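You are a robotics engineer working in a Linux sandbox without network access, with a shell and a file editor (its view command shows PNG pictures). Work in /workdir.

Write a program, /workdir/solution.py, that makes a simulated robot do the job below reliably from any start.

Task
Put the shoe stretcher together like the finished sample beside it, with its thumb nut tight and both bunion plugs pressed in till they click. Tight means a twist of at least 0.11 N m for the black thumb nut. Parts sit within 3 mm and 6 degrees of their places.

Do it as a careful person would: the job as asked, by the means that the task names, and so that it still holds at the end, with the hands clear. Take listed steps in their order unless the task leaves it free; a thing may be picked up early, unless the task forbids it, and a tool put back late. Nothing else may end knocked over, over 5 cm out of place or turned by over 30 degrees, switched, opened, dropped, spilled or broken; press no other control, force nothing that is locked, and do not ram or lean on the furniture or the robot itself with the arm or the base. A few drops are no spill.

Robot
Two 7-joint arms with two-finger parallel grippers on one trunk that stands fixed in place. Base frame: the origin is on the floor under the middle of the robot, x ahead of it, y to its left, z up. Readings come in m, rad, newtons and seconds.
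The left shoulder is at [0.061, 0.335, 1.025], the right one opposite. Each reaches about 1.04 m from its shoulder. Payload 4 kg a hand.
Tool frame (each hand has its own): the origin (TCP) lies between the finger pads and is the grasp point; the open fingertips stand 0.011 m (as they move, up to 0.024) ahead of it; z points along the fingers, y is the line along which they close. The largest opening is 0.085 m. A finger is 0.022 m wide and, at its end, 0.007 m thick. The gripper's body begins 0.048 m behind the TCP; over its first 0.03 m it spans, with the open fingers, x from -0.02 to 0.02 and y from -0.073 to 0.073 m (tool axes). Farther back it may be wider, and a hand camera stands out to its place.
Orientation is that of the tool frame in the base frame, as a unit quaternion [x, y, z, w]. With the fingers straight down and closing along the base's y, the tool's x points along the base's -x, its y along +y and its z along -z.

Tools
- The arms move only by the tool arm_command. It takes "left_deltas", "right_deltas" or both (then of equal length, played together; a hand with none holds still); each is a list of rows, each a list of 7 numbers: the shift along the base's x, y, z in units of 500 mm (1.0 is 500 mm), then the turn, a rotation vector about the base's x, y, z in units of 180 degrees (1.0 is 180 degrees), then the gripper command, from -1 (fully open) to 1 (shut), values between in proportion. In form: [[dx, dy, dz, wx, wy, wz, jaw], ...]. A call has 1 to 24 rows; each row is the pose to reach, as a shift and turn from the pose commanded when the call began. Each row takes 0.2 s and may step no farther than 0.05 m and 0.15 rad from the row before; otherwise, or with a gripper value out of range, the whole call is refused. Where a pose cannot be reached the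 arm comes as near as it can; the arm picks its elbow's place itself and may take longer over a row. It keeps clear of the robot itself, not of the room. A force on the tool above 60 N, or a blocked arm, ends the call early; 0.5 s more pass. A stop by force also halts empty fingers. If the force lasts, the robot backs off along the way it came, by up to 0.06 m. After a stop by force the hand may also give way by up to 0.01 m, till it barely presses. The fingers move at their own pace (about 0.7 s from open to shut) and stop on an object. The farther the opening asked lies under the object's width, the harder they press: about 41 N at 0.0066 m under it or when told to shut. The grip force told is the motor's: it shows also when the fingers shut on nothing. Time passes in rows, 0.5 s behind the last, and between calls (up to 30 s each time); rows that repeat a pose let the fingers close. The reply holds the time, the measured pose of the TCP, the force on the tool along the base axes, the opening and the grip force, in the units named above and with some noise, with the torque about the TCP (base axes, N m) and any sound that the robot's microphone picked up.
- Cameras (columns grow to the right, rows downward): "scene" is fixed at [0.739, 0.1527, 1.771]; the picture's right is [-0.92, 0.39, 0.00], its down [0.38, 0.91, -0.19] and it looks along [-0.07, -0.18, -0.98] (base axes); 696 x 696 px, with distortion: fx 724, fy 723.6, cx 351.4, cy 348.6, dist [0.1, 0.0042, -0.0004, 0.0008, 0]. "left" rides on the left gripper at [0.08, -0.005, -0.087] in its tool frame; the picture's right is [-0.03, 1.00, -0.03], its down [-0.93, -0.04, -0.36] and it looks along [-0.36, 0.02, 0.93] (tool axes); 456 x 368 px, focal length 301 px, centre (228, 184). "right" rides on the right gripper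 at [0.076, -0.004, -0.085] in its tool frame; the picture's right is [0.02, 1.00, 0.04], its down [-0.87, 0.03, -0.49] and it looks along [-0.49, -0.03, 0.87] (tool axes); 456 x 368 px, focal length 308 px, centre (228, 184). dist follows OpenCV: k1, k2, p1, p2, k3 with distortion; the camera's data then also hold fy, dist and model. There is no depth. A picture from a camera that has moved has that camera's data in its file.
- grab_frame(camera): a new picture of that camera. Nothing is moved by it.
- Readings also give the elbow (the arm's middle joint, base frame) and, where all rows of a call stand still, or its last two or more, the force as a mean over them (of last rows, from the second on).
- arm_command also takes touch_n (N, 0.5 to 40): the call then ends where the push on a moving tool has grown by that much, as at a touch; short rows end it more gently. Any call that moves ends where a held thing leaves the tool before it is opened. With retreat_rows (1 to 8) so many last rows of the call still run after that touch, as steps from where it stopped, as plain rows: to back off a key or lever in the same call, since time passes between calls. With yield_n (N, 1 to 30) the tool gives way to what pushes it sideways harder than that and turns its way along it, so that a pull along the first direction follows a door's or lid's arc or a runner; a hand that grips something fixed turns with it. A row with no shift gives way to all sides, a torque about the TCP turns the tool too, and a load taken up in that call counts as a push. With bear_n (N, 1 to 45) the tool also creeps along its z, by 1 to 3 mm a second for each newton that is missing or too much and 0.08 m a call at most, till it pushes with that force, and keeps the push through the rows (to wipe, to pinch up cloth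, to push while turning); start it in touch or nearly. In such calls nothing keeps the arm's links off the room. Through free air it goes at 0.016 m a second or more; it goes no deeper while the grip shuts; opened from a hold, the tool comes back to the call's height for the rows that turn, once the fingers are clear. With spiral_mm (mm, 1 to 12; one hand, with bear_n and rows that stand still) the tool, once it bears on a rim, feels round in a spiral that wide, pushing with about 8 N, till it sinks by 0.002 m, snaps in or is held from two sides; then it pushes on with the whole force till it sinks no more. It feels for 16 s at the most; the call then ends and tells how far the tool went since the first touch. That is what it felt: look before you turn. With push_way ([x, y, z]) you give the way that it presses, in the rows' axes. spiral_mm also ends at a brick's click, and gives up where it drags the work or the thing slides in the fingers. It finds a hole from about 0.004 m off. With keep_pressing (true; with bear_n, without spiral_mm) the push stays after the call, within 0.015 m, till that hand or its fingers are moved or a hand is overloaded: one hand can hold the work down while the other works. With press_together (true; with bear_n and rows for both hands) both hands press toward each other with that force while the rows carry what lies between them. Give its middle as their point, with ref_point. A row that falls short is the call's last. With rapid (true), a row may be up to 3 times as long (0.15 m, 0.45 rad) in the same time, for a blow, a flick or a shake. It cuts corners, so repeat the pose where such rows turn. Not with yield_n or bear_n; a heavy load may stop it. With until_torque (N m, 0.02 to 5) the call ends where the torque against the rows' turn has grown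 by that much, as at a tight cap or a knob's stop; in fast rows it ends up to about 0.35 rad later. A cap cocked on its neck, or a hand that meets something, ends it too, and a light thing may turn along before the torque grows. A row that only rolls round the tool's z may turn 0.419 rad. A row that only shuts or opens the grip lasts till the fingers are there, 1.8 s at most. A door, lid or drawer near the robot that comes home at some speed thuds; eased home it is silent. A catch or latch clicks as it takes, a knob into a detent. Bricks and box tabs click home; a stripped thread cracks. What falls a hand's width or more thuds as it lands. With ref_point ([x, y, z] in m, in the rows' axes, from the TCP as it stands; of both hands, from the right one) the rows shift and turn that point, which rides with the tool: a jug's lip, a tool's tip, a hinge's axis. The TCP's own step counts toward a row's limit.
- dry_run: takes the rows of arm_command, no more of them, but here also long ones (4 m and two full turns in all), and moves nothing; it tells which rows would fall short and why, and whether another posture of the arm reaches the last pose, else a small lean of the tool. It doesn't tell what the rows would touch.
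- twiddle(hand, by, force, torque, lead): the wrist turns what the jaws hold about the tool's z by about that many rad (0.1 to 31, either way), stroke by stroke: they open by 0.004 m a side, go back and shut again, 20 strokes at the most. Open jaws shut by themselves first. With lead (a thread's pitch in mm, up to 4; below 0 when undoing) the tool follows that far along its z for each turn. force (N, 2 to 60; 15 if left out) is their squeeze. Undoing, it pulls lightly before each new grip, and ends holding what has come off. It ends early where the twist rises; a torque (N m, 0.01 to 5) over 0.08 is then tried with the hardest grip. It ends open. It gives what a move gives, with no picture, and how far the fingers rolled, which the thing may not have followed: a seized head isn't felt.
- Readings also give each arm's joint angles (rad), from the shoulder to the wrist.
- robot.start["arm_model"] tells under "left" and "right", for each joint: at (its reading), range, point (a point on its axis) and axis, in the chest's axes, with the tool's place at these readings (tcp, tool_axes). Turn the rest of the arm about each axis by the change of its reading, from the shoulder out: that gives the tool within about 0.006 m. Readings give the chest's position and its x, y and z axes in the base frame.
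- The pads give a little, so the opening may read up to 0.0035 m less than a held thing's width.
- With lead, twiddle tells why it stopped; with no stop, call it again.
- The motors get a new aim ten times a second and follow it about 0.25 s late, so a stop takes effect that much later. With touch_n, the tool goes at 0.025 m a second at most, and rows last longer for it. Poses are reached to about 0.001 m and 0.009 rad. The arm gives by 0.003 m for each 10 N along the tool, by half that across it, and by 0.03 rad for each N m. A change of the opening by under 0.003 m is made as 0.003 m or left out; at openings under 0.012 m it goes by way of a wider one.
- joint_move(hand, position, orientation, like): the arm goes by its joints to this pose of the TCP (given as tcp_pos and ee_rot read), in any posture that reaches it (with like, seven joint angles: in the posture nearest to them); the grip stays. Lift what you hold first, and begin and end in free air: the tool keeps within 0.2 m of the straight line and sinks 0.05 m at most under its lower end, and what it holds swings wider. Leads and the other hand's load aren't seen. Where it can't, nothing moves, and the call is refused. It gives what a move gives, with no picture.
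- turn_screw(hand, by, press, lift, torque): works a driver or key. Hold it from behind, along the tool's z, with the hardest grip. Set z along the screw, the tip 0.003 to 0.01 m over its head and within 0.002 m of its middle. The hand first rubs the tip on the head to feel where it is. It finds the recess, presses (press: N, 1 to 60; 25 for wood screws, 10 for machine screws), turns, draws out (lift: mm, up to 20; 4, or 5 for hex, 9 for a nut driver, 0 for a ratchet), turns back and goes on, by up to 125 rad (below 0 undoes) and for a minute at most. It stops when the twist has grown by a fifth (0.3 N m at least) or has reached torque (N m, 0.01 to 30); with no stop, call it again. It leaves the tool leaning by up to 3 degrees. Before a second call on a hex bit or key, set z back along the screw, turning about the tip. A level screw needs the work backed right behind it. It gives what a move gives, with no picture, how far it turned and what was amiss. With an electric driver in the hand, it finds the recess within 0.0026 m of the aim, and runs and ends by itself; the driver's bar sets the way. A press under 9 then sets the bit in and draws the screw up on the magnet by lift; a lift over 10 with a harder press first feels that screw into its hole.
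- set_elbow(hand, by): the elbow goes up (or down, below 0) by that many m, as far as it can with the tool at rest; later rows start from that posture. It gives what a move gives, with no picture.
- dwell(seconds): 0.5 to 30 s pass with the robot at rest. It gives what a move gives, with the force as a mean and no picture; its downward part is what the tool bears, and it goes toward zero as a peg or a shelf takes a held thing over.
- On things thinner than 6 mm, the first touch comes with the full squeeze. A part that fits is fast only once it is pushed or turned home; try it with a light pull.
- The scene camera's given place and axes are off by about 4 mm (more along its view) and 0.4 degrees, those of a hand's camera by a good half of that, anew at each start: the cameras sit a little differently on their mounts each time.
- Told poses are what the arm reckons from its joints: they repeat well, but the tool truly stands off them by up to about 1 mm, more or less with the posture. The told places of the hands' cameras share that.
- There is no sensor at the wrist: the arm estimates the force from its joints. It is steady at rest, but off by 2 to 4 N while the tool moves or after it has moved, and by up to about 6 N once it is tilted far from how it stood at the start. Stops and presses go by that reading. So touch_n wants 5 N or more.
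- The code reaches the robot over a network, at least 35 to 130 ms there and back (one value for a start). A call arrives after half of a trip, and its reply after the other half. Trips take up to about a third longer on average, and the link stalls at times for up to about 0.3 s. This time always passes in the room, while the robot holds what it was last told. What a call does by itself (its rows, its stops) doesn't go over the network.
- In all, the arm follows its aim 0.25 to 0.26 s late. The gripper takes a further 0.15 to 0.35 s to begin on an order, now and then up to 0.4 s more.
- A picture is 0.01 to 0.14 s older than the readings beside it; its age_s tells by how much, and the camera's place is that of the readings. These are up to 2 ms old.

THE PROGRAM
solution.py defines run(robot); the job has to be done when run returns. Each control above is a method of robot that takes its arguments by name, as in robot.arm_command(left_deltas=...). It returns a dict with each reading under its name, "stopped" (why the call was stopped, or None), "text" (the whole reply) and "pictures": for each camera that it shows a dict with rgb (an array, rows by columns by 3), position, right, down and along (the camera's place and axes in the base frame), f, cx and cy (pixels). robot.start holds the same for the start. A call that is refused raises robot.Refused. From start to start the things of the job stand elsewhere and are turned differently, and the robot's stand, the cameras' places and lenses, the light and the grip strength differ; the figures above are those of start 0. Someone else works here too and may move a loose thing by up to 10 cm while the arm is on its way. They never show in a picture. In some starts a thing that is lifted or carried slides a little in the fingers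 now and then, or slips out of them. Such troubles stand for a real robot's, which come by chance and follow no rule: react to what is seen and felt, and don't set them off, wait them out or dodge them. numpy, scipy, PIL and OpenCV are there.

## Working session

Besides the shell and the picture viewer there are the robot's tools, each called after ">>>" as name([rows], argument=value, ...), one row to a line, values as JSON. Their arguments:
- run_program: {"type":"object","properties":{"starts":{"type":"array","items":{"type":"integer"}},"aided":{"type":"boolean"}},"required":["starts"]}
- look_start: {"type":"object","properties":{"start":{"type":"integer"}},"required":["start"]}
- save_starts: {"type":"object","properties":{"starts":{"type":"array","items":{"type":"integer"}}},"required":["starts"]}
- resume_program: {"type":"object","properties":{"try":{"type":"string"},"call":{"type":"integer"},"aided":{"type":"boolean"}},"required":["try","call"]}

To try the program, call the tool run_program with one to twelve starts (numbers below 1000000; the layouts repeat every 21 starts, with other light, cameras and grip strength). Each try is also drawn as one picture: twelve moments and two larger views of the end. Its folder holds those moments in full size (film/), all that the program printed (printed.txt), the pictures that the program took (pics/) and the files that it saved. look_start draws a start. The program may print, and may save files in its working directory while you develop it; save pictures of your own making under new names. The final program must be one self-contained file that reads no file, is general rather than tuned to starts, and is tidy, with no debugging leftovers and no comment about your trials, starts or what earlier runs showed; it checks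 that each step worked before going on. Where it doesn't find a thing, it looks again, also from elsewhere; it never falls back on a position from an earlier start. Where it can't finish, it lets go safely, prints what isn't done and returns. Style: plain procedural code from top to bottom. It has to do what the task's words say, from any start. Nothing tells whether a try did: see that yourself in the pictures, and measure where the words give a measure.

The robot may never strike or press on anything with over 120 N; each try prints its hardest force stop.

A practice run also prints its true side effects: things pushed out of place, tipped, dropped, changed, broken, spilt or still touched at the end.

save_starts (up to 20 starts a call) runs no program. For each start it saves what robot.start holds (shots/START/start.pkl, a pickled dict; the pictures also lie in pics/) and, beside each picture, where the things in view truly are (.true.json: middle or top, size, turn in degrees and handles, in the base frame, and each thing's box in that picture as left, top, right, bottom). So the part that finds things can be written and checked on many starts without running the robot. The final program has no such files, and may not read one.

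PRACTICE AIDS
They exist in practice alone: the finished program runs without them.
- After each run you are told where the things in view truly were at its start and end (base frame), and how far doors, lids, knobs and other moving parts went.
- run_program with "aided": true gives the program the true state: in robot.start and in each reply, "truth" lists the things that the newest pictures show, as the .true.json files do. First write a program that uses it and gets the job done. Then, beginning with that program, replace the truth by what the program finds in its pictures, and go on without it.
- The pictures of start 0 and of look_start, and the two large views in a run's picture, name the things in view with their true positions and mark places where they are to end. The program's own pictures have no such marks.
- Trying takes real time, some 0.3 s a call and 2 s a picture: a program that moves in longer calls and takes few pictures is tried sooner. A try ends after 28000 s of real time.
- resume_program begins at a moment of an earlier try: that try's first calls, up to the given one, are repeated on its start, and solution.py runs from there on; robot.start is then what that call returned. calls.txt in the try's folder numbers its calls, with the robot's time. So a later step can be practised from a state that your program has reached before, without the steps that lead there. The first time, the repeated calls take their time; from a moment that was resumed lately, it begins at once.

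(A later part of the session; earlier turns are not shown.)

View /workdir/v/m0.png

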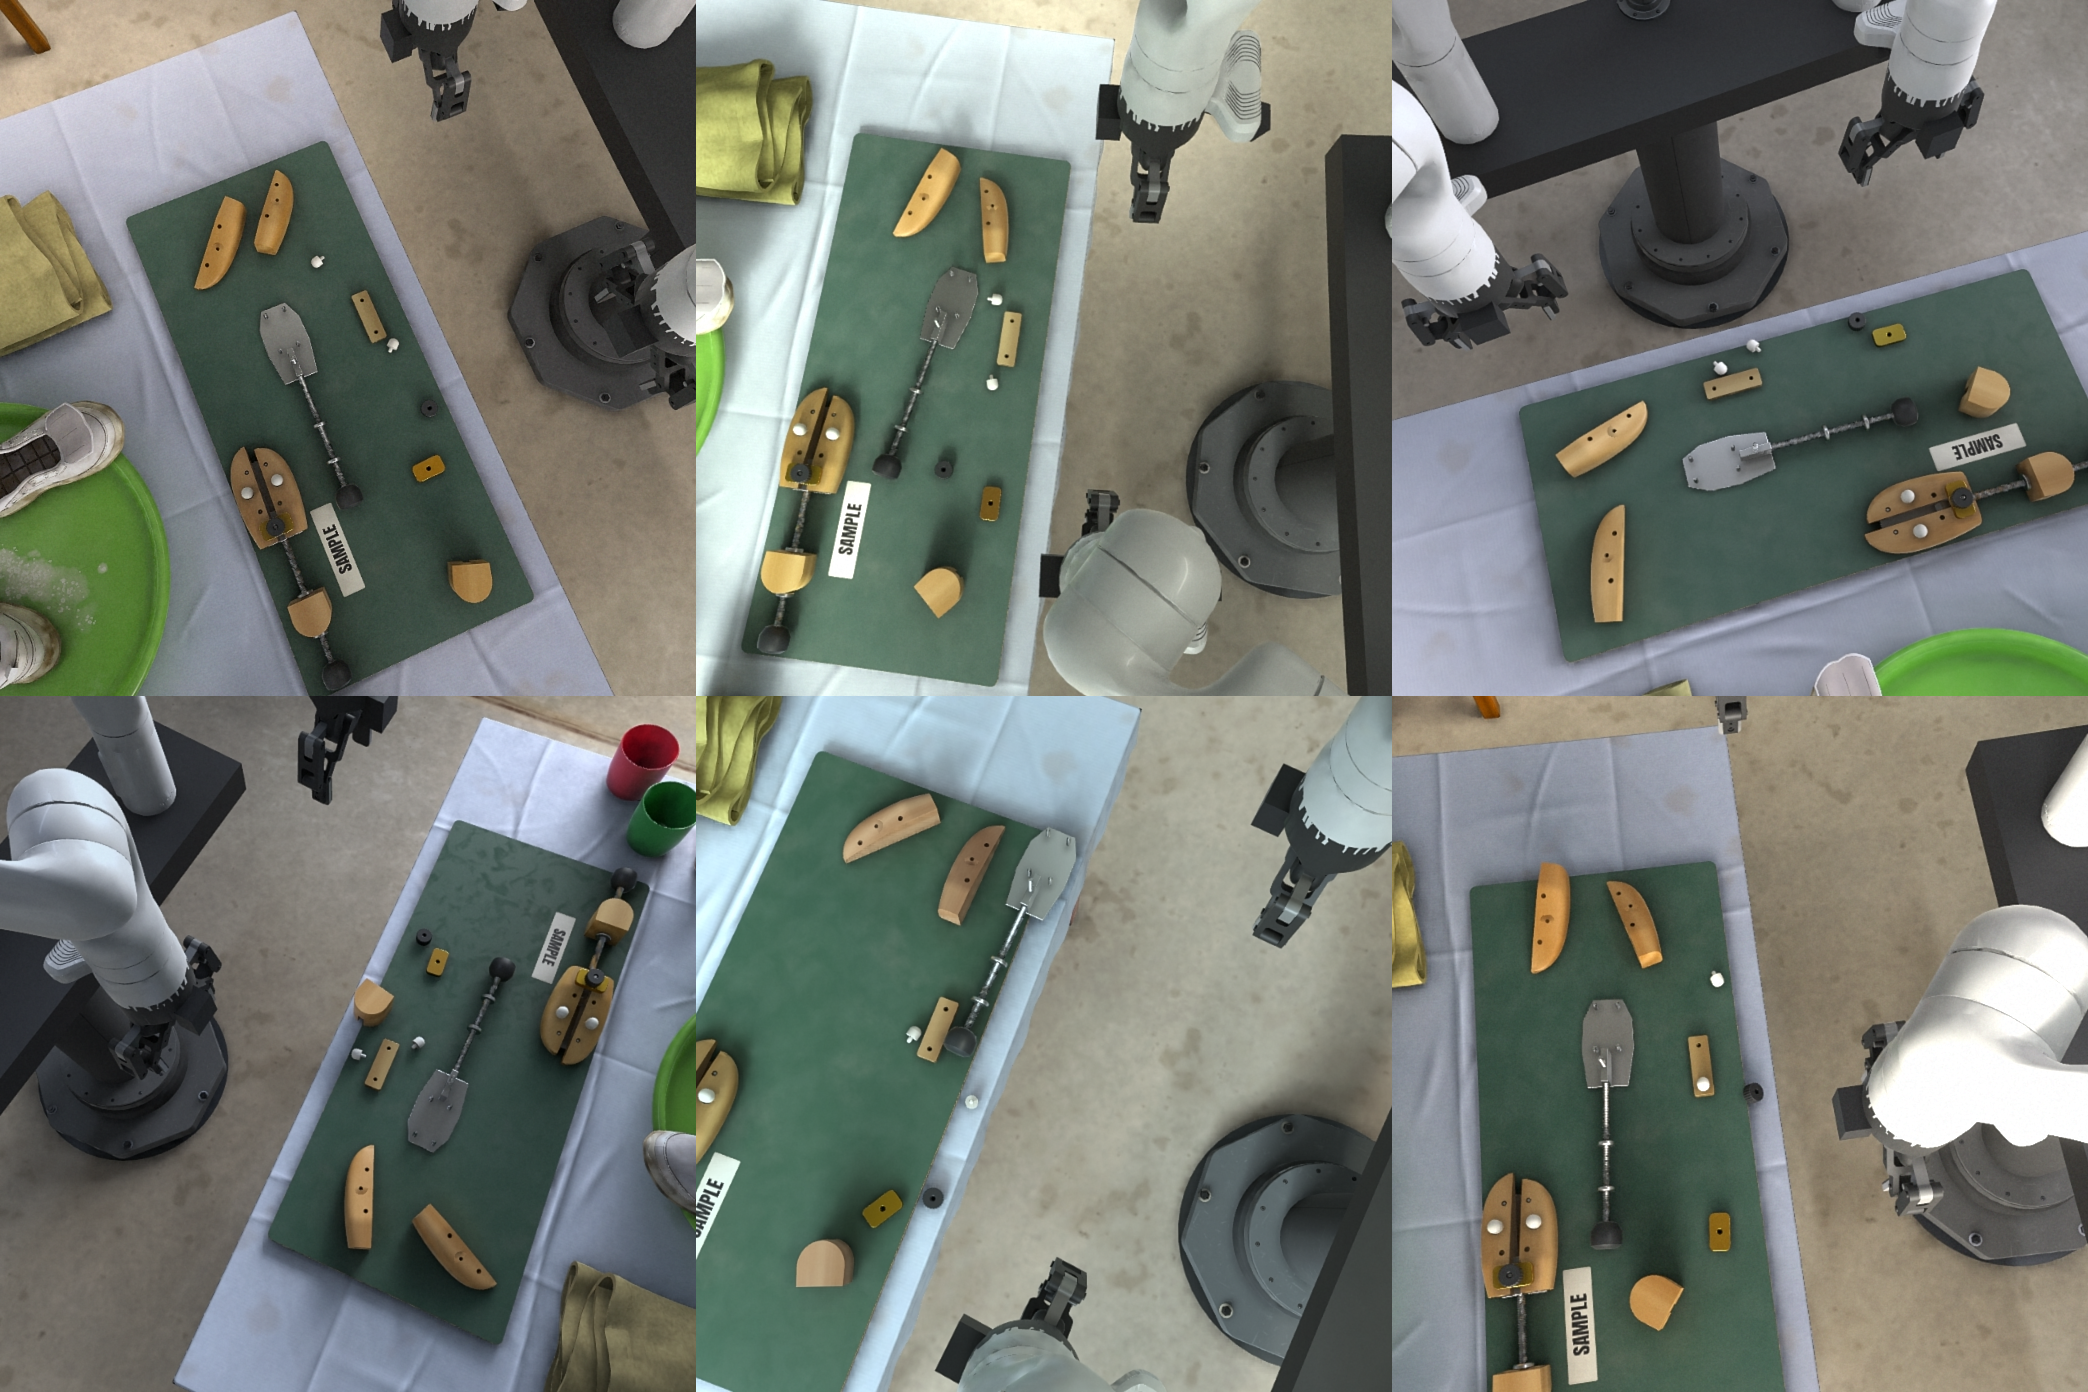

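View /workdir/v/z0.png

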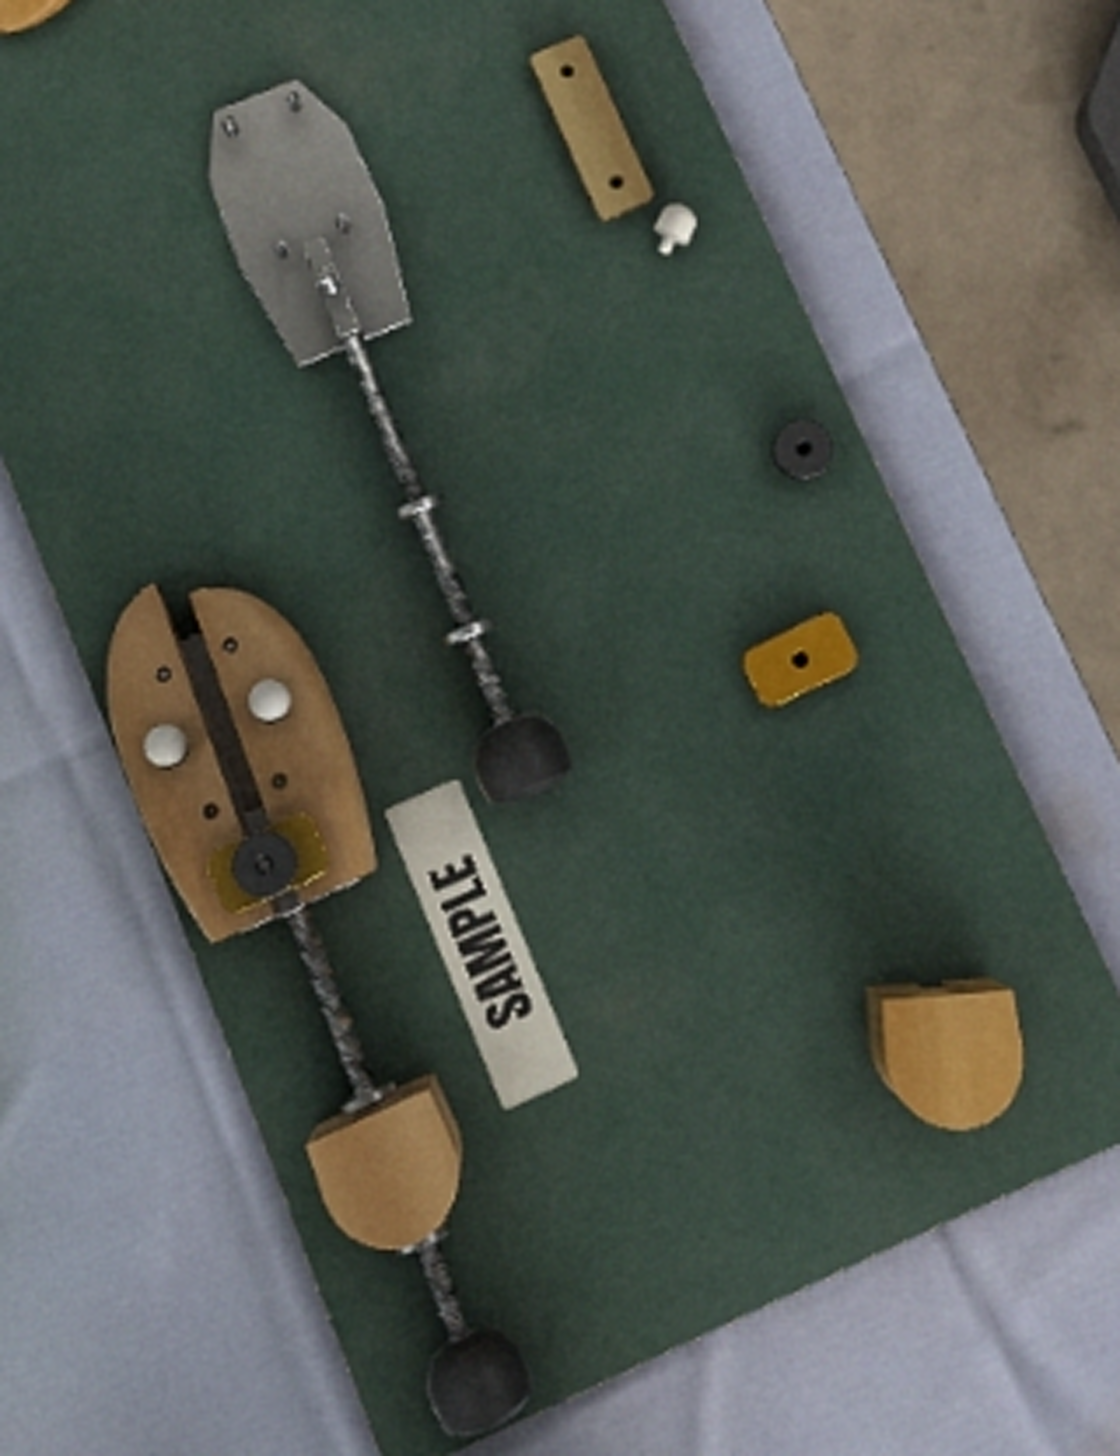

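View /workdir/v/m6.png

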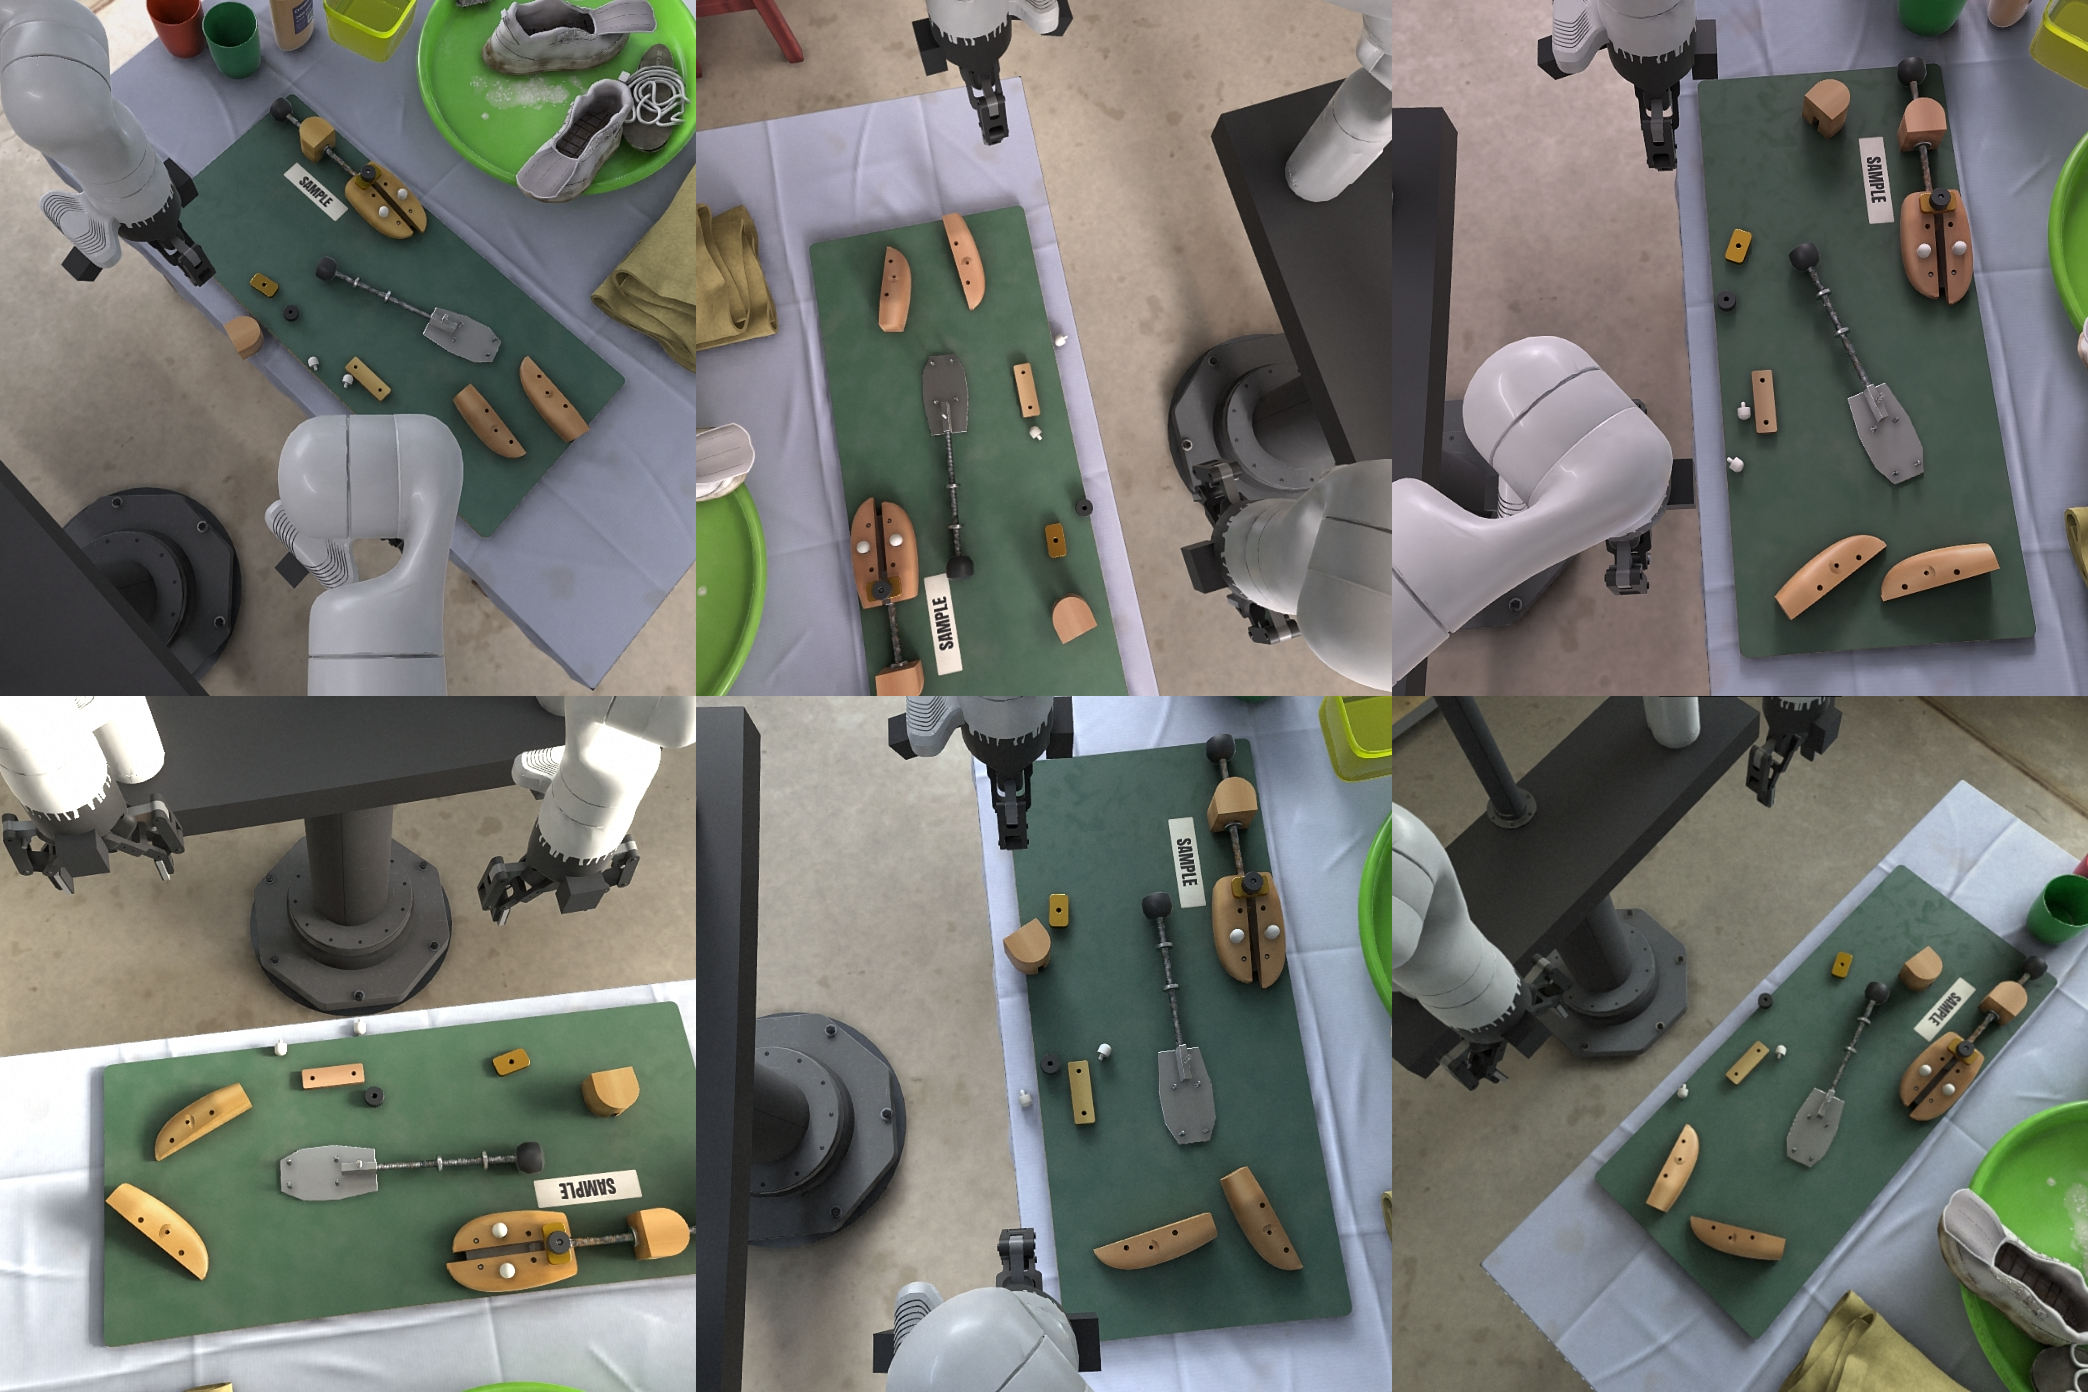

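View /workdir/v/m12.png

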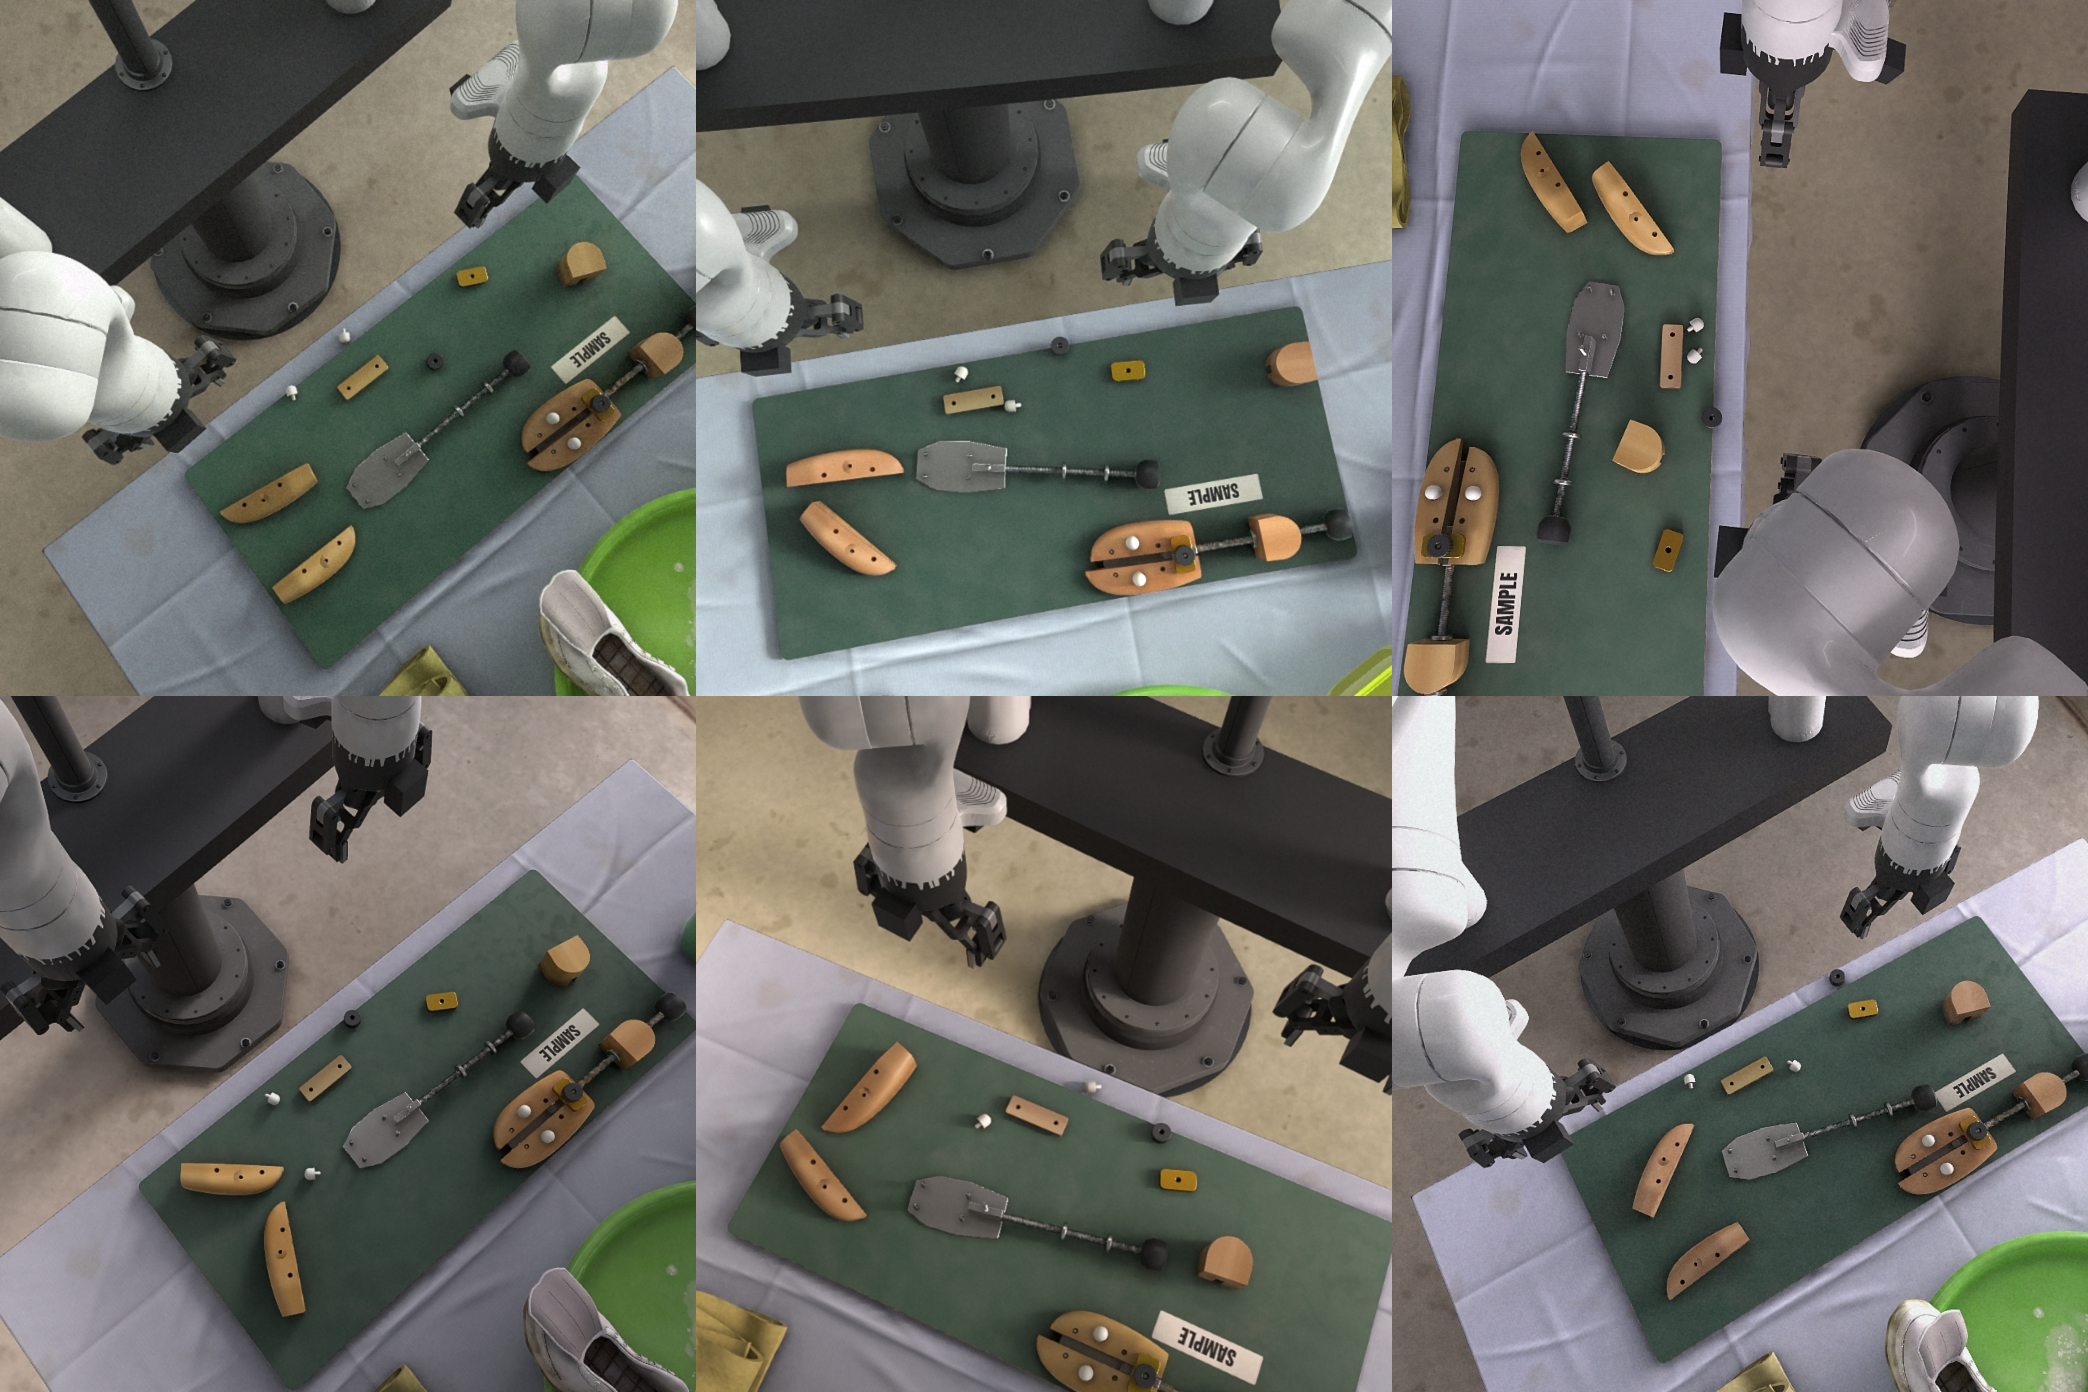

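>>> save_starts(starts=[20,21,22,23,24,25,26,27,28,29,30,31,32,33,34,35,36,37,38,39])

```text
shots/20: start.pkl, pics/000_scene.true.json, pics/000_right.true.json, pics/000_left.true.json
shots/21: start.pkl, pics/000_scene.true.json, pics/000_right.true.json, pics/000_left.true.json
shots/22: start.pkl, pics/000_scene.true.json, pics/000_right.true.json, pics/000_left.true.json
shots/23: start.pkl, pics/000_scene.true.json, pics/000_right.true.json, pics/000_left.true.json
shots/24: start.pkl, pics/000_scene.true.json, pics/000_right.true.json, pics/000_left.true.json
shots/25: start.pkl, pics/000_scene.true.json, pics/000_right.true.json, pics/000_left.true.json
shots/26: start.pkl, pics/000_scene.true.json, pics/000_right.true.json, pics/000_left.true.json
shots/27: start.pkl, pics/000_scene.true.json, pics/000_right.true.json, pics/000_left.true.json
shots/28: start.pkl, pics/000_scene.true.json, pics/000_right.true.json, pics/000_left.true.json
shots/29: start.pkl, pics/000_scene.true.json, pics/000_right.true.json, pics/000_left.true.json
shots/30: start.pkl, pics/000_scene.true.json, pics/000_right.true.json, pics/000_left.true.json
shots/31: start.pkl, pics/000_scene.true.json, pics/000_right.true.json, pics/000_left.true.json
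shots/32: start.pkl, pics/000_scene.true.json, pics/000_right.true.json, pics/000_left.true.json
shots/33: start.pkl, pics/000_scene.true.json, pics/000_right.true.json, pics/000_left.true.json
shots/34: start.pkl, pics/000_scene.true.json, pics/000_right.true.json, pics/000_left.true.json
shots/35: start.pkl, pics/000_scene.true.json, pics/000_right.true.json, pics/000_left.true.json
shots/36: start.pkl, pics/000_scene.true.json, pics/000_right.true.json, pics/000_left.true.json
shots/37: start.pkl, pics/000_scene.true.json, pics/000_right.true.json, pics/000_left.true.json
shots/38: start.pkl, pics/000_scene.true.json, pics/000_right.true.json, pics/000_left.true.json
shots/39: start.pkl, pics/000_scene.true.json, pics/000_right.true.json, pics/000_left.true.json
```

```bash
cd /workdir; python3 -c "
import json,pickle
for s in range(20,40):
    d=json.load(open(f'shots/{s}/pics/000_scene.true.json'))
    print(s,s%21,' | '.join('%s %.3f %.3f %.3f y%d t%d'%(t['name'].split()[0 if 'block' in t['name'] else -1][:5],*t['centre'][:2],t['foot_top_z'][0],t['yaw'],t['tilt']) for t in d['things'][:8]), d['things'][0]['size'][0])
"
```

```text
20 20 spind 0.756 -0.183 0.728 y-99 t0 | long 0.765 -0.422 0.728 y58 t0 | short 0.657 -0.415 0.728 y27 t0 | plate 0.667 0.022 0.728 y172 t0 | heel 0.748 0.122 0.728 y-33 t0 | nut 0.579 -0.097 0.717 y124 t0 | plug 0.598 -0.136 0.728 y-87 t90 | plug 0.562 -0.255 0.717 y-133 t90 0.315
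21 0 spind 0.749 0.020 0.734 y-90 t0 | long 0.783 -0.242 0.734 y47 t0 | short 0.687 -0.264 0.734 y-124 t0 | plate 0.632 0.167 0.734 y93 t0 | heel 0.643 0.321 0.734 y-108 t0 | nut 0.597 0.091 0.734 y-158 t0 | plug 0.610 -0.013 0.734 y-176 t90 | plug 0.660 -0.172 0.734 y-24 t90 0.308
22 1 spind 0.746 -0.082 0.726 y-105 t0 | long 0.762 -0.333 0.726 y61 t0 | short 0.663 -0.312 0.726 y-82 t0 | plate 0.643 0.095 0.726 y176 t0 | heel 0.695 0.202 0.726 y44 t0 | nut 0.709 0.054 0.726 y-84 t0 | plug 0.652 -0.069 0.726 y151 t90 | plug 0.657 -0.189 0.726 y-132 t90 0.311
23 2 spind 0.725 -0.059 0.728 y-97 t0 | long 0.774 -0.348 0.728 y160 t0 | short 0.626 -0.294 0.728 y105 t0 | plate 0.632 0.119 0.728 y173 t0 | heel 0.764 0.195 0.728 y-134 t0 | nut 0.595 0.086 0.728 y-2 t0 | plug 0.575 -0.064 0.728 y-106 t90 | plug 0.585 -0.121 0.728 y62 t90 0.32
24 3 spind 0.738 0.176 0.730 y-87 t0 | long 0.701 -0.090 0.730 y116 t0 | short 0.848 -0.096 0.730 y-19 t0 | plate 0.635 0.291 0.730 y-170 t0 | heel 0.580 0.166 0.730 y82 t0 | nut 0.596 0.321 0.730 y-65 t0 | plug 0.671 0.153 0.730 y115 t90 | plug 0.601 0.093 0.730 y-119 t90 0.322
25 4 spind 0.678 -0.086 0.725 y-87 t0 | long 0.768 -0.145 0.725 y-86 t0 | short 0.886 -0.145 0.725 y52 t0 | plate 0.660 0.272 0.725 y-26 t0 | heel 0.685 0.350 0.725 y117 t0 | nut 0.614 0.236 0.713 y45 t0 | plug 0.627 0.115 0.713 y175 t180 | plug 0.728 0.075 0.725 y-44 t90 0.318
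26 5 spind 0.723 -0.017 0.721 y-95 t0 | long 0.767 -0.287 0.721 y76 t0 | short 0.657 -0.277 0.721 y-75 t0 | plate 0.606 0.139 0.721 y-7 t0 | heel 0.690 0.201 0.721 y144 t0 | nut 0.540 -0.023 0.708 y-165 t40 | plug 0.601 -0.040 0.723 y51 t0 | plug 0.565 -0.179 0.721 y171 t90 0.313
27 6 spind 0.750 -0.100 0.723 y-73 t0 | long 0.788 -0.344 0.723 y75 t0 | short 0.696 -0.310 0.723 y-96 t0 | plate 0.625 0.088 0.723 y-170 t0 | heel 0.548 0.046 0.711 y164 t0 | nut 0.621 0.025 0.723 y-2 t0 | plug 0.588 -0.058 0.723 y44 t90 | plug 0.604 -0.113 0.723 y19 t90 0.306
28 7 spind 0.697 -0.071 0.723 y-100 t0 | long 0.596 -0.347 0.723 y91 t0 | short 0.707 -0.338 0.723 y-107 t0 | plate 0.587 0.072 0.723 y173 t0 | heel 0.595 0.165 0.723 y100 t0 | nut 0.536 0.042 0.723 y-32 t0 | plug 0.571 -0.075 0.723 y-60 t90 | plug 0.496 -0.199 0.710 y106 t90 0.31
29 8 spind 0.686 0.087 0.736 y-69 t0 | long 0.637 -0.160 0.736 y33 t0 | short 0.755 -0.165 0.736 y-166 t0 | plate 0.551 0.247 0.736 y-21 t0 | heel 0.680 0.433 0.736 y-138 t0 | nut 0.532 0.172 0.736 y-61 t0 | plug 0.548 0.029 0.736 y-36 t90 | plug 0.534 -0.036 0.736 y12 t90 0.318
30 9 spind 0.731 -0.046 0.728 y-97 t0 | long 0.752 -0.350 0.728 y42 t0 | short 0.624 -0.300 0.728 y-69 t0 | plate 0.620 0.111 0.728 y12 t0 | heel 0.688 0.219 0.728 y-180 t0 | nut 0.635 -0.073 0.728 y-48 t0 | plug 0.532 -0.074 0.714 y78 t90 | plug 0.546 -0.183 0.728 y41 t90 0.324
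31 10 spind 0.699 0.021 0.723 y-85 t0 | long 0.654 -0.255 0.723 y-165 t0 | short 0.777 -0.234 0.723 y-63 t0 | plate 0.563 0.169 0.723 y177 t0 | heel 0.525 0.111 0.723 y122 t0 | nut 0.542 -0.032 0.723 y46 t0 | plug 0.609 -0.020 0.723 y35 t90 | plug 0.508 -0.071 0.708 y17 t90 0.314
32 11 spind 0.713 -0.030 0.736 y-78 t0 | long 0.742 -0.344 0.736 y-155 t0 | short 0.608 -0.314 0.736 y105 t0 | plate 0.604 0.127 0.736 y-161 t0 | heel 0.719 0.192 0.736 y166 t0 | nut 0.541 -0.008 0.736 y149 t0 | plug 0.617 -0.065 0.736 y135 t90 | plug 0.533 -0.216 0.736 y-28 t90 0.326
33 12 spind 0.668 -0.046 0.728 y-93 t0 | long 0.581 -0.292 0.728 y-104 t0 | short 0.696 -0.297 0.728 y85 t0 | plate 0.537 0.145 0.728 y-30 t0 | heel 0.629 0.269 0.728 y-27 t0 | nut 0.593 0.015 0.728 y-89 t0 | plug 0.473 -0.056 0.715 y55 t90 | plug 0.488 -0.170 0.728 y-169 t90 0.315
34 13 spind 0.684 0.067 0.733 y-98 t0 | long 0.652 -0.172 0.733 y91 t0 | short 0.751 -0.179 0.733 y45 t0 | plate 0.570 0.198 0.733 y179 t0 | heel 0.586 0.401 0.733 y94 t0 | nut 0.529 0.113 0.733 y-75 t0 | plug 0.600 0.044 0.733 y-79 t90 | plug 0.552 -0.019 0.733 y139 t90 0.309
35 14 spind 0.678 0.003 0.724 y-92 t0 | long 0.760 -0.278 0.724 y-53 t0 | short 0.648 -0.242 0.724 y134 t0 | plate 0.552 0.156 0.724 y168 t0 | heel 0.594 0.046 0.724 y-16 t0 | nut 0.518 -0.001 0.724 y4 t0 | plug 0.547 -0.076 0.724 y90 t90 | plug 0.552 -0.113 0.724 y-96 t90 0.317
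36 15 spind 0.672 0.044 0.741 y-96 t0 | long 0.684 -0.265 0.741 y148 t0 | short 0.569 -0.243 0.741 y45 t0 | plate 0.586 0.136 0.741 y-36 t0 | heel 0.672 0.295 0.741 y164 t0 | nut 0.516 0.027 0.741 y94 t0 | plug 0.522 -0.132 0.741 y72 t90 | plug 0.635 -0.162 0.741 y-73 t90 0.309
37 16 spind 0.689 0.086 0.731 y-75 t0 | long 0.651 -0.169 0.731 y-13 t0 | short 0.772 -0.161 0.731 y71 t0 | plate 0.558 0.209 0.731 y-155 t0 | heel 0.619 0.294 0.731 y11 t0 | nut 0.515 0.165 0.731 y-144 t0 | plug 0.499 0.064 0.719 y30 t90 | plug 0.611 -0.033 0.731 y-145 t90 0.306
38 17 spind 0.685 -0.043 0.724 y-106 t0 | long 0.593 -0.273 0.724 y124 t0 | short 0.732 -0.291 0.724 y-88 t0 | plate 0.560 0.110 0.724 y-24 t0 | heel 0.640 0.237 0.724 y-20 t0 | nut 0.492 0.112 0.712 y-175 t0 | plug 0.576 -0.031 0.724 y66 t90 | plug 0.511 -0.175 0.724 y-157 t90 0.319
39 18 spind 0.684 -0.015 0.733 y-99 t0 | long 0.618 -0.277 0.733 y62 t0 | short 0.746 -0.253 0.733 y-24 t0 | plate 0.548 0.140 0.733 y-179 t0 | heel 0.590 0.282 0.733 y-131 t0 | nut 0.508 0.007 0.733 y-124 t0 | plug 0.615 -0.111 0.733 y-131 t90 | plug 0.521 -0.191 0.733 y56 t90 0.322
```

>>> look_start(start=25)

```text
clock: 0.0
left_tcp_pos: [0.4852, 0.2466, 0.986]
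left_ee_rot: [-0.001, 1.0, -0.001, 0.001]
left_ft_force: [0.0, 0.0, 0.0]
left_ft_torque: [0.0, 0.0, 0.0]
left_gripper_width: 0.0853
left_finger_force: 0.1
left_joint angles: [-0.239, 0.421, -0.62, 1.613, 0.258, 1.189, 2.704]
left_elbow: [0.2221, 0.376, 1.4099]
right_tcp_pos: [0.5285, -0.1263, 1.0127]
right_ee_rot: [0.0, 1.0, 0.0, -0.001]
right_ft_force: [0.0, 0.0, 0.0]
right_ft_torque: [0.0, 0.0, 0.0]
right_gripper_width: 0.0853
right_finger_force: 0.1
right_joint angles: [0.054, 0.588, -0.639, 1.271, 0.342, 1.391, 2.47]
right_elbow: [0.2912, -0.3239, 1.3772]
chest position: [0.0, 0.0, 1.0247]
chest axes: [[1.0, 0.0003, 0.0], [-0.0003, 1.0, 0.0], [0.0, 0.0, 1.0]]
pictures: runs/003_start25/pics/000_scene.png, runs/003_start25/pics/000_right.png, runs/003_start25/pics/000_left.png
```

```bash
cd /workdir; mkdir -p dev; cat > dev/base0.py <<'EOF'
import numpy as np, pickle, cv2, time
from scipy.spatial.transform import Rotation as Rot
S={}
DOWN=np.diag([-1.,1.,-1.])
def rz(a): return Rot.from_rotvec([0,0,a]).as_matrix()
def ry(a): return Rot.from_rotvec([0,a,0]).as_matrix()
def rx(a): return Rot.from_rotvec([a,0,0]).as_matrix()
def init(robot):
    S['robot']=robot; S['last']=robot.start; S['n']=0; S['log']=[]
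    for h in ('left','right'):
        S[h]=dict(p=np.array(robot.start[h+'_tcp_pos']),R=Rot.from_quat(robot.start[h+'_ee_rot']).as_matrix(),jaw=-1.)
def meas(h):
    r=S['last']; return np.array(r[h+'_tcp_pos']),Rot.from_quat(r[h+'_ee_rot']).as_matrix()
def move(h,p,R=None,jaw=None,step=0.04,n=None,hold=0,**kw):
    c=S[h]; p=np.array(p,float); R=c['R'] if R is None else R
    jaw=c['jaw'] if jaw is None else jaw
    d=p-c['p']; w=Rot.from_matrix(R@c['R'].T).as_rotvec()
    N=n or max(1,int(np.ceil(max(np.linalg.norm(d)/step,np.linalg.norm(w)/0.14))))
    done=0
    while done<N:
        k=min(24-hold,N-done)
        rows=[list(d*i/N/0.5)+list(w*i/N/np.pi)+[jaw] for i in range(1,k+1)]
        done+=k
        if done==N: rows+=[rows[-1]]*hold
        r=S['robot'].arm_command(**{h+'_deltas':[[float(x) for x in q] for q in rows]},**kw); S['last']=r
        if r['stopped']: break
    c['jaw']=jaw
    if r['stopped'] or kw: c['p'],c['R']=meas(h)
    else: c['p'],c['R']=p,R
    mp,mR=meas(h)
    print('move',h,np.round(p,4),'err',np.round((mp-p)*1000,1),np.round(np.degrees(Rot.from_matrix(mR@R.T).as_rotvec()),2),'F',r[h+'_ft_force'],'w',r[h+'_gripper_width'],'t',r['clock'],r['stopped'],r[h+'_joint angles'])
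    return r
def snap(cam,tag=''):
    r=S['robot'].grab_frame(camera=cam)
    pic=dict(r['pictures'][cam]); pic['tag']=tag; pic['cam']=cam; pic['truth']=r.get('truth')
    if cam!='scene': pic['tcp'],pic['R']=meas(cam); pic['width']=S['last'][cam+'_gripper_width']
    S['log'].append(pic)
    return r
def save(): pickle.dump(S['log'],open('log.pkl','wb'))
def camtool(h):
    pic=S['robot'].start['pictures'][h]; s=S['robot'].start
    p=np.array(s[h+'_tcp_pos']); R=Rot.from_quat(s[h+'_ee_rot']).as_matrix()
    return R.T@(pic['position']-p), R.T@np.array(pic['along'])
def view(h,target,R,dist):
    c,a=camtool(h)
    p=np.array(target)-R@(c+a*dist)
    return move(h,p,R)
EOF
cat dev/base0.py > solution.py; cat >> solution.py <<'EOF'
def run(robot):
    init(robot)
    print(robot.start['truth'])
    h='right'
    r=view(h,[0.749,-0.08,0.745],DOWN,0.22)
    print(r['text']); print(r.keys(), r['pictures'].keys())
    r=snap(h,'plate'); print(r['text']); print(r.keys())
    for yaw in (0.5,-0.5,-1.0,-1.57,-2.3,-3.0):
        view(h,[0.749,-0.08,0.745],rz(yaw)@DOWN,0.20); snap(h,'plate')
    for yaw in (-3.0,-1.57,0):
        view(h,[0.783,-0.242,0.755],rz(yaw)@DOWN,0.18); snap(h,'long')
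        view(h,[0.687,-0.264,0.755],rz(yaw)@DOWN,0.18); snap(h,'short')
        view(h,[0.66,-0.172,0.742],rz(yaw)@DOWN,0.17); snap(h,'plug')
    move(h,[0.5,-0.35,1.0],DOWN)
    h='left'
    for yaw in (0,0.5,-0.7,-1.57):
        view(h,[0.87,0.1,0.77],rz(yaw)@DOWN,0.19); snap(h,'sample')
        view(h,[0.87,0.28,0.77],rz(yaw)@DOWN,0.19); snap(h,'sampleheel')
        view(h,[0.749,0.08,0.76],rz(yaw)@DOWN,0.19); snap(h,'collars')
        view(h,[0.643,0.321,0.77],rz(yaw)@DOWN,0.19); snap(h,'heel')
        view(h,[0.615,0.13,0.74],rz(yaw)@DOWN,0.19); snap(h,'nut')
    save()
EOF
```

```text
(no output)
```

>>> run_program(starts=[0], aided=true)

```text
start 0: the program ran to its end; ended at 83 s after 73 calls; force stops 0; side effects: none; picture: runs/004_start0/film.png
truly, at the start (base frame, m): stretcher spindle middle [0.749, 0.02, 0.766], turned -90.0 degrees; long toe block middle [0.783, -0.242, 0.754], turned 47.0 degrees; short toe block middle [0.687, -0.264, 0.754], turned -124.0 degrees; brass bridge plate middle [0.632, 0.167, 0.739], turned 93.0 degrees; heel block middle [0.643, 0.321, 0.759], turned -108.0 degrees; black thumb nut middle [0.597, 0.091, 0.741], turned -158.0 degrees; white bunion plug middle [0.61, -0.013, 0.742], turned -176.0 degrees; white bunion plug middle [0.66, -0.172, 0.742], turned -24.0 degrees
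truly, at the end (base frame, m): stretcher spindle middle [0.749, 0.02, 0.766], turned -90.0 degrees; long toe block middle [0.783, -0.242, 0.754], turned 47.0 degrees; short toe block middle [0.687, -0.264, 0.754], turned -124.0 degrees; brass bridge plate middle [0.632, 0.167, 0.739], turned 93.0 degrees; heel block middle [0.643, 0.321, 0.759], turned -108.0 degrees; black thumb nut middle [0.597, 0.091, 0.741], turned -158.0 degrees; white bunion plug middle [0.61, -0.013, 0.742], turned -176.0 degrees; white bunion plug middle [0.66, -0.172, 0.742], turned -24.0 degrees; stretcher work board middle [0.735, 0.017, 0.733], turned -89.0 degrees
truly, parts that move: white left trainer tongue turns from 0 (shut) to 150 (open) degrees: 105.2 at the start, 105.2 to 105.2 on the way, 105.2 at the end
1 -0.41] F [-0.1, -0.4, 0.3] w 0.0853 t 49.4 None [0.286, 1.189, -0.307, 0.185, 0.291, 1.778, 2.304]
move left [0.88   0.2875 0.8597] err [-157.4    6.6   80.1] [-0.05 -0.25  0.06] F [-0.5, -1.4, 0.7] w 0.0853 t 51.9 None [-0.04, 0.997, -0.337, 0.627, 0.279, 1.541, 2.485]
move left [0.759  0.0875 0.8497] err [-157.7    8.2   80.7] [-0.05 -0.25  0.06] F [-0.4, -0.3, 0.9] w 0.0853 t 54.6 None [0.248, 0.782, -0.339, 1.105, 0.248, 1.288, 2.079]
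move left [0.653  0.3285 0.8597] err [-156.5    6.9   80.4] [-0.05 -0.25  0.06] F [-0.1, -0.2, 0.5] w 0.0853 t 57.4 None [-0.293, 0.438, -0.394, 1.698, 0.188, 1.038, 2.478]
move left [0.625  0.1375 0.8297] err [-157.9    8.1   81.6] [-0.17 -0.28  0.06] F [0.4, -0.7, 1.0] w 0.0853 t 59.9 None [0.148, 0.501, -0.4, 1.709, 0.229, 0.974, 2.009]
move left [0.8806 0.0934 0.8597] err [-185.1   12.3   78.5] [ 0.07 -0.15  7.48] F [-0.2, 0.4, 1.2] w 0.0853 t 64.6 None [0.126, 1.253, -1.527, 0.513, 1.375, 1.824, 3.056]
move left [0.8806 0.2734 0.8597] err [-185.5  -52.    76.8] [-0.33 -0.24  7.84] F [-0.1, -0.7, 0.4] w 0.0853 t 66.4 None [-0.143, 1.325, -1.815, 0.764, 1.571, 1.909, 3.053]
move left [0.7596 0.0734 0.8497] err [-185.1  -51.7   76.9] [ 0.1  -0.4   7.95] F [0.1, 0.0, -0.4] w 0.0853 t 68.3 None [0.094, 1.237, -1.609, 1.044, 1.306, 1.766, 2.532]
move left [0.6536 0.3144 0.8597] err [-185.4  -51.7   77.3] [-0.41 -0.46  7.81] F [0.4, 0.0, 1.9] w 0.0853 t 70.5 None [-0.593, 1.199, -1.85, 1.765, 1.15, 1.745, 2.442]
move left [0.6256 0.1234 0.8297] err [-185.2  -53.    77.4] [-0.04 -0.11  7.84] F [0.9, -1.2, 0.8] w 0.0853 t 72.2 None [-0.106, 1.19, -1.682, 1.646, 1.183, 1.646, 2.128]
move left [0.8718 0.0876 0.8597] err [-284.7  -37.5   64.8] [-0.16  0.33 27.95] F [-1.5, -0.2, 0.6] w 0.0853 t 74.7 None [0.082, 1.414, -1.981, 1.056, 1.628, 2.002, 3.065]
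move left [0.8718 0.2676 0.8597] err [-286.5 -133.3   64.5] [-0.33 -0.   28.46] F [-0.7, -0.6, 0.3] w 0.0853 t 76.2 None [-0.103, 1.45, -2.044, 1.236, 1.609, 2.053, 3.063]
move left [0.7508 0.0676 0.8497] err [-287.2 -133.7   64.7] [-0.08 -0.08 28.46] F [0.2, -1.0, 0.2] w 0.0853 t 78.2 None [0.255, 1.267, -1.674, 1.225, 1.318, 1.766, 2.693]
move left [0.6448 0.3086 0.8597] err [-286.8 -133.5   64.3] [-0.41 -0.08 28.46] F [-1.1, -0.6, 1.3] w 0.0853 t 80.4 None [-0.353, 1.216, -1.951, 2.019, 1.084, 1.73, 2.44]
move left [0.6168 0.1176 0.8297] err [-286.7 -133.9   64.3] [-0.25  0.08 28.36] F [-0.7, -0.7, 0.3] w 0.0853 t 82.9 None [0.173, 1.216, -1.707, 1.742, 1.201, 1.634, 2.265]
```

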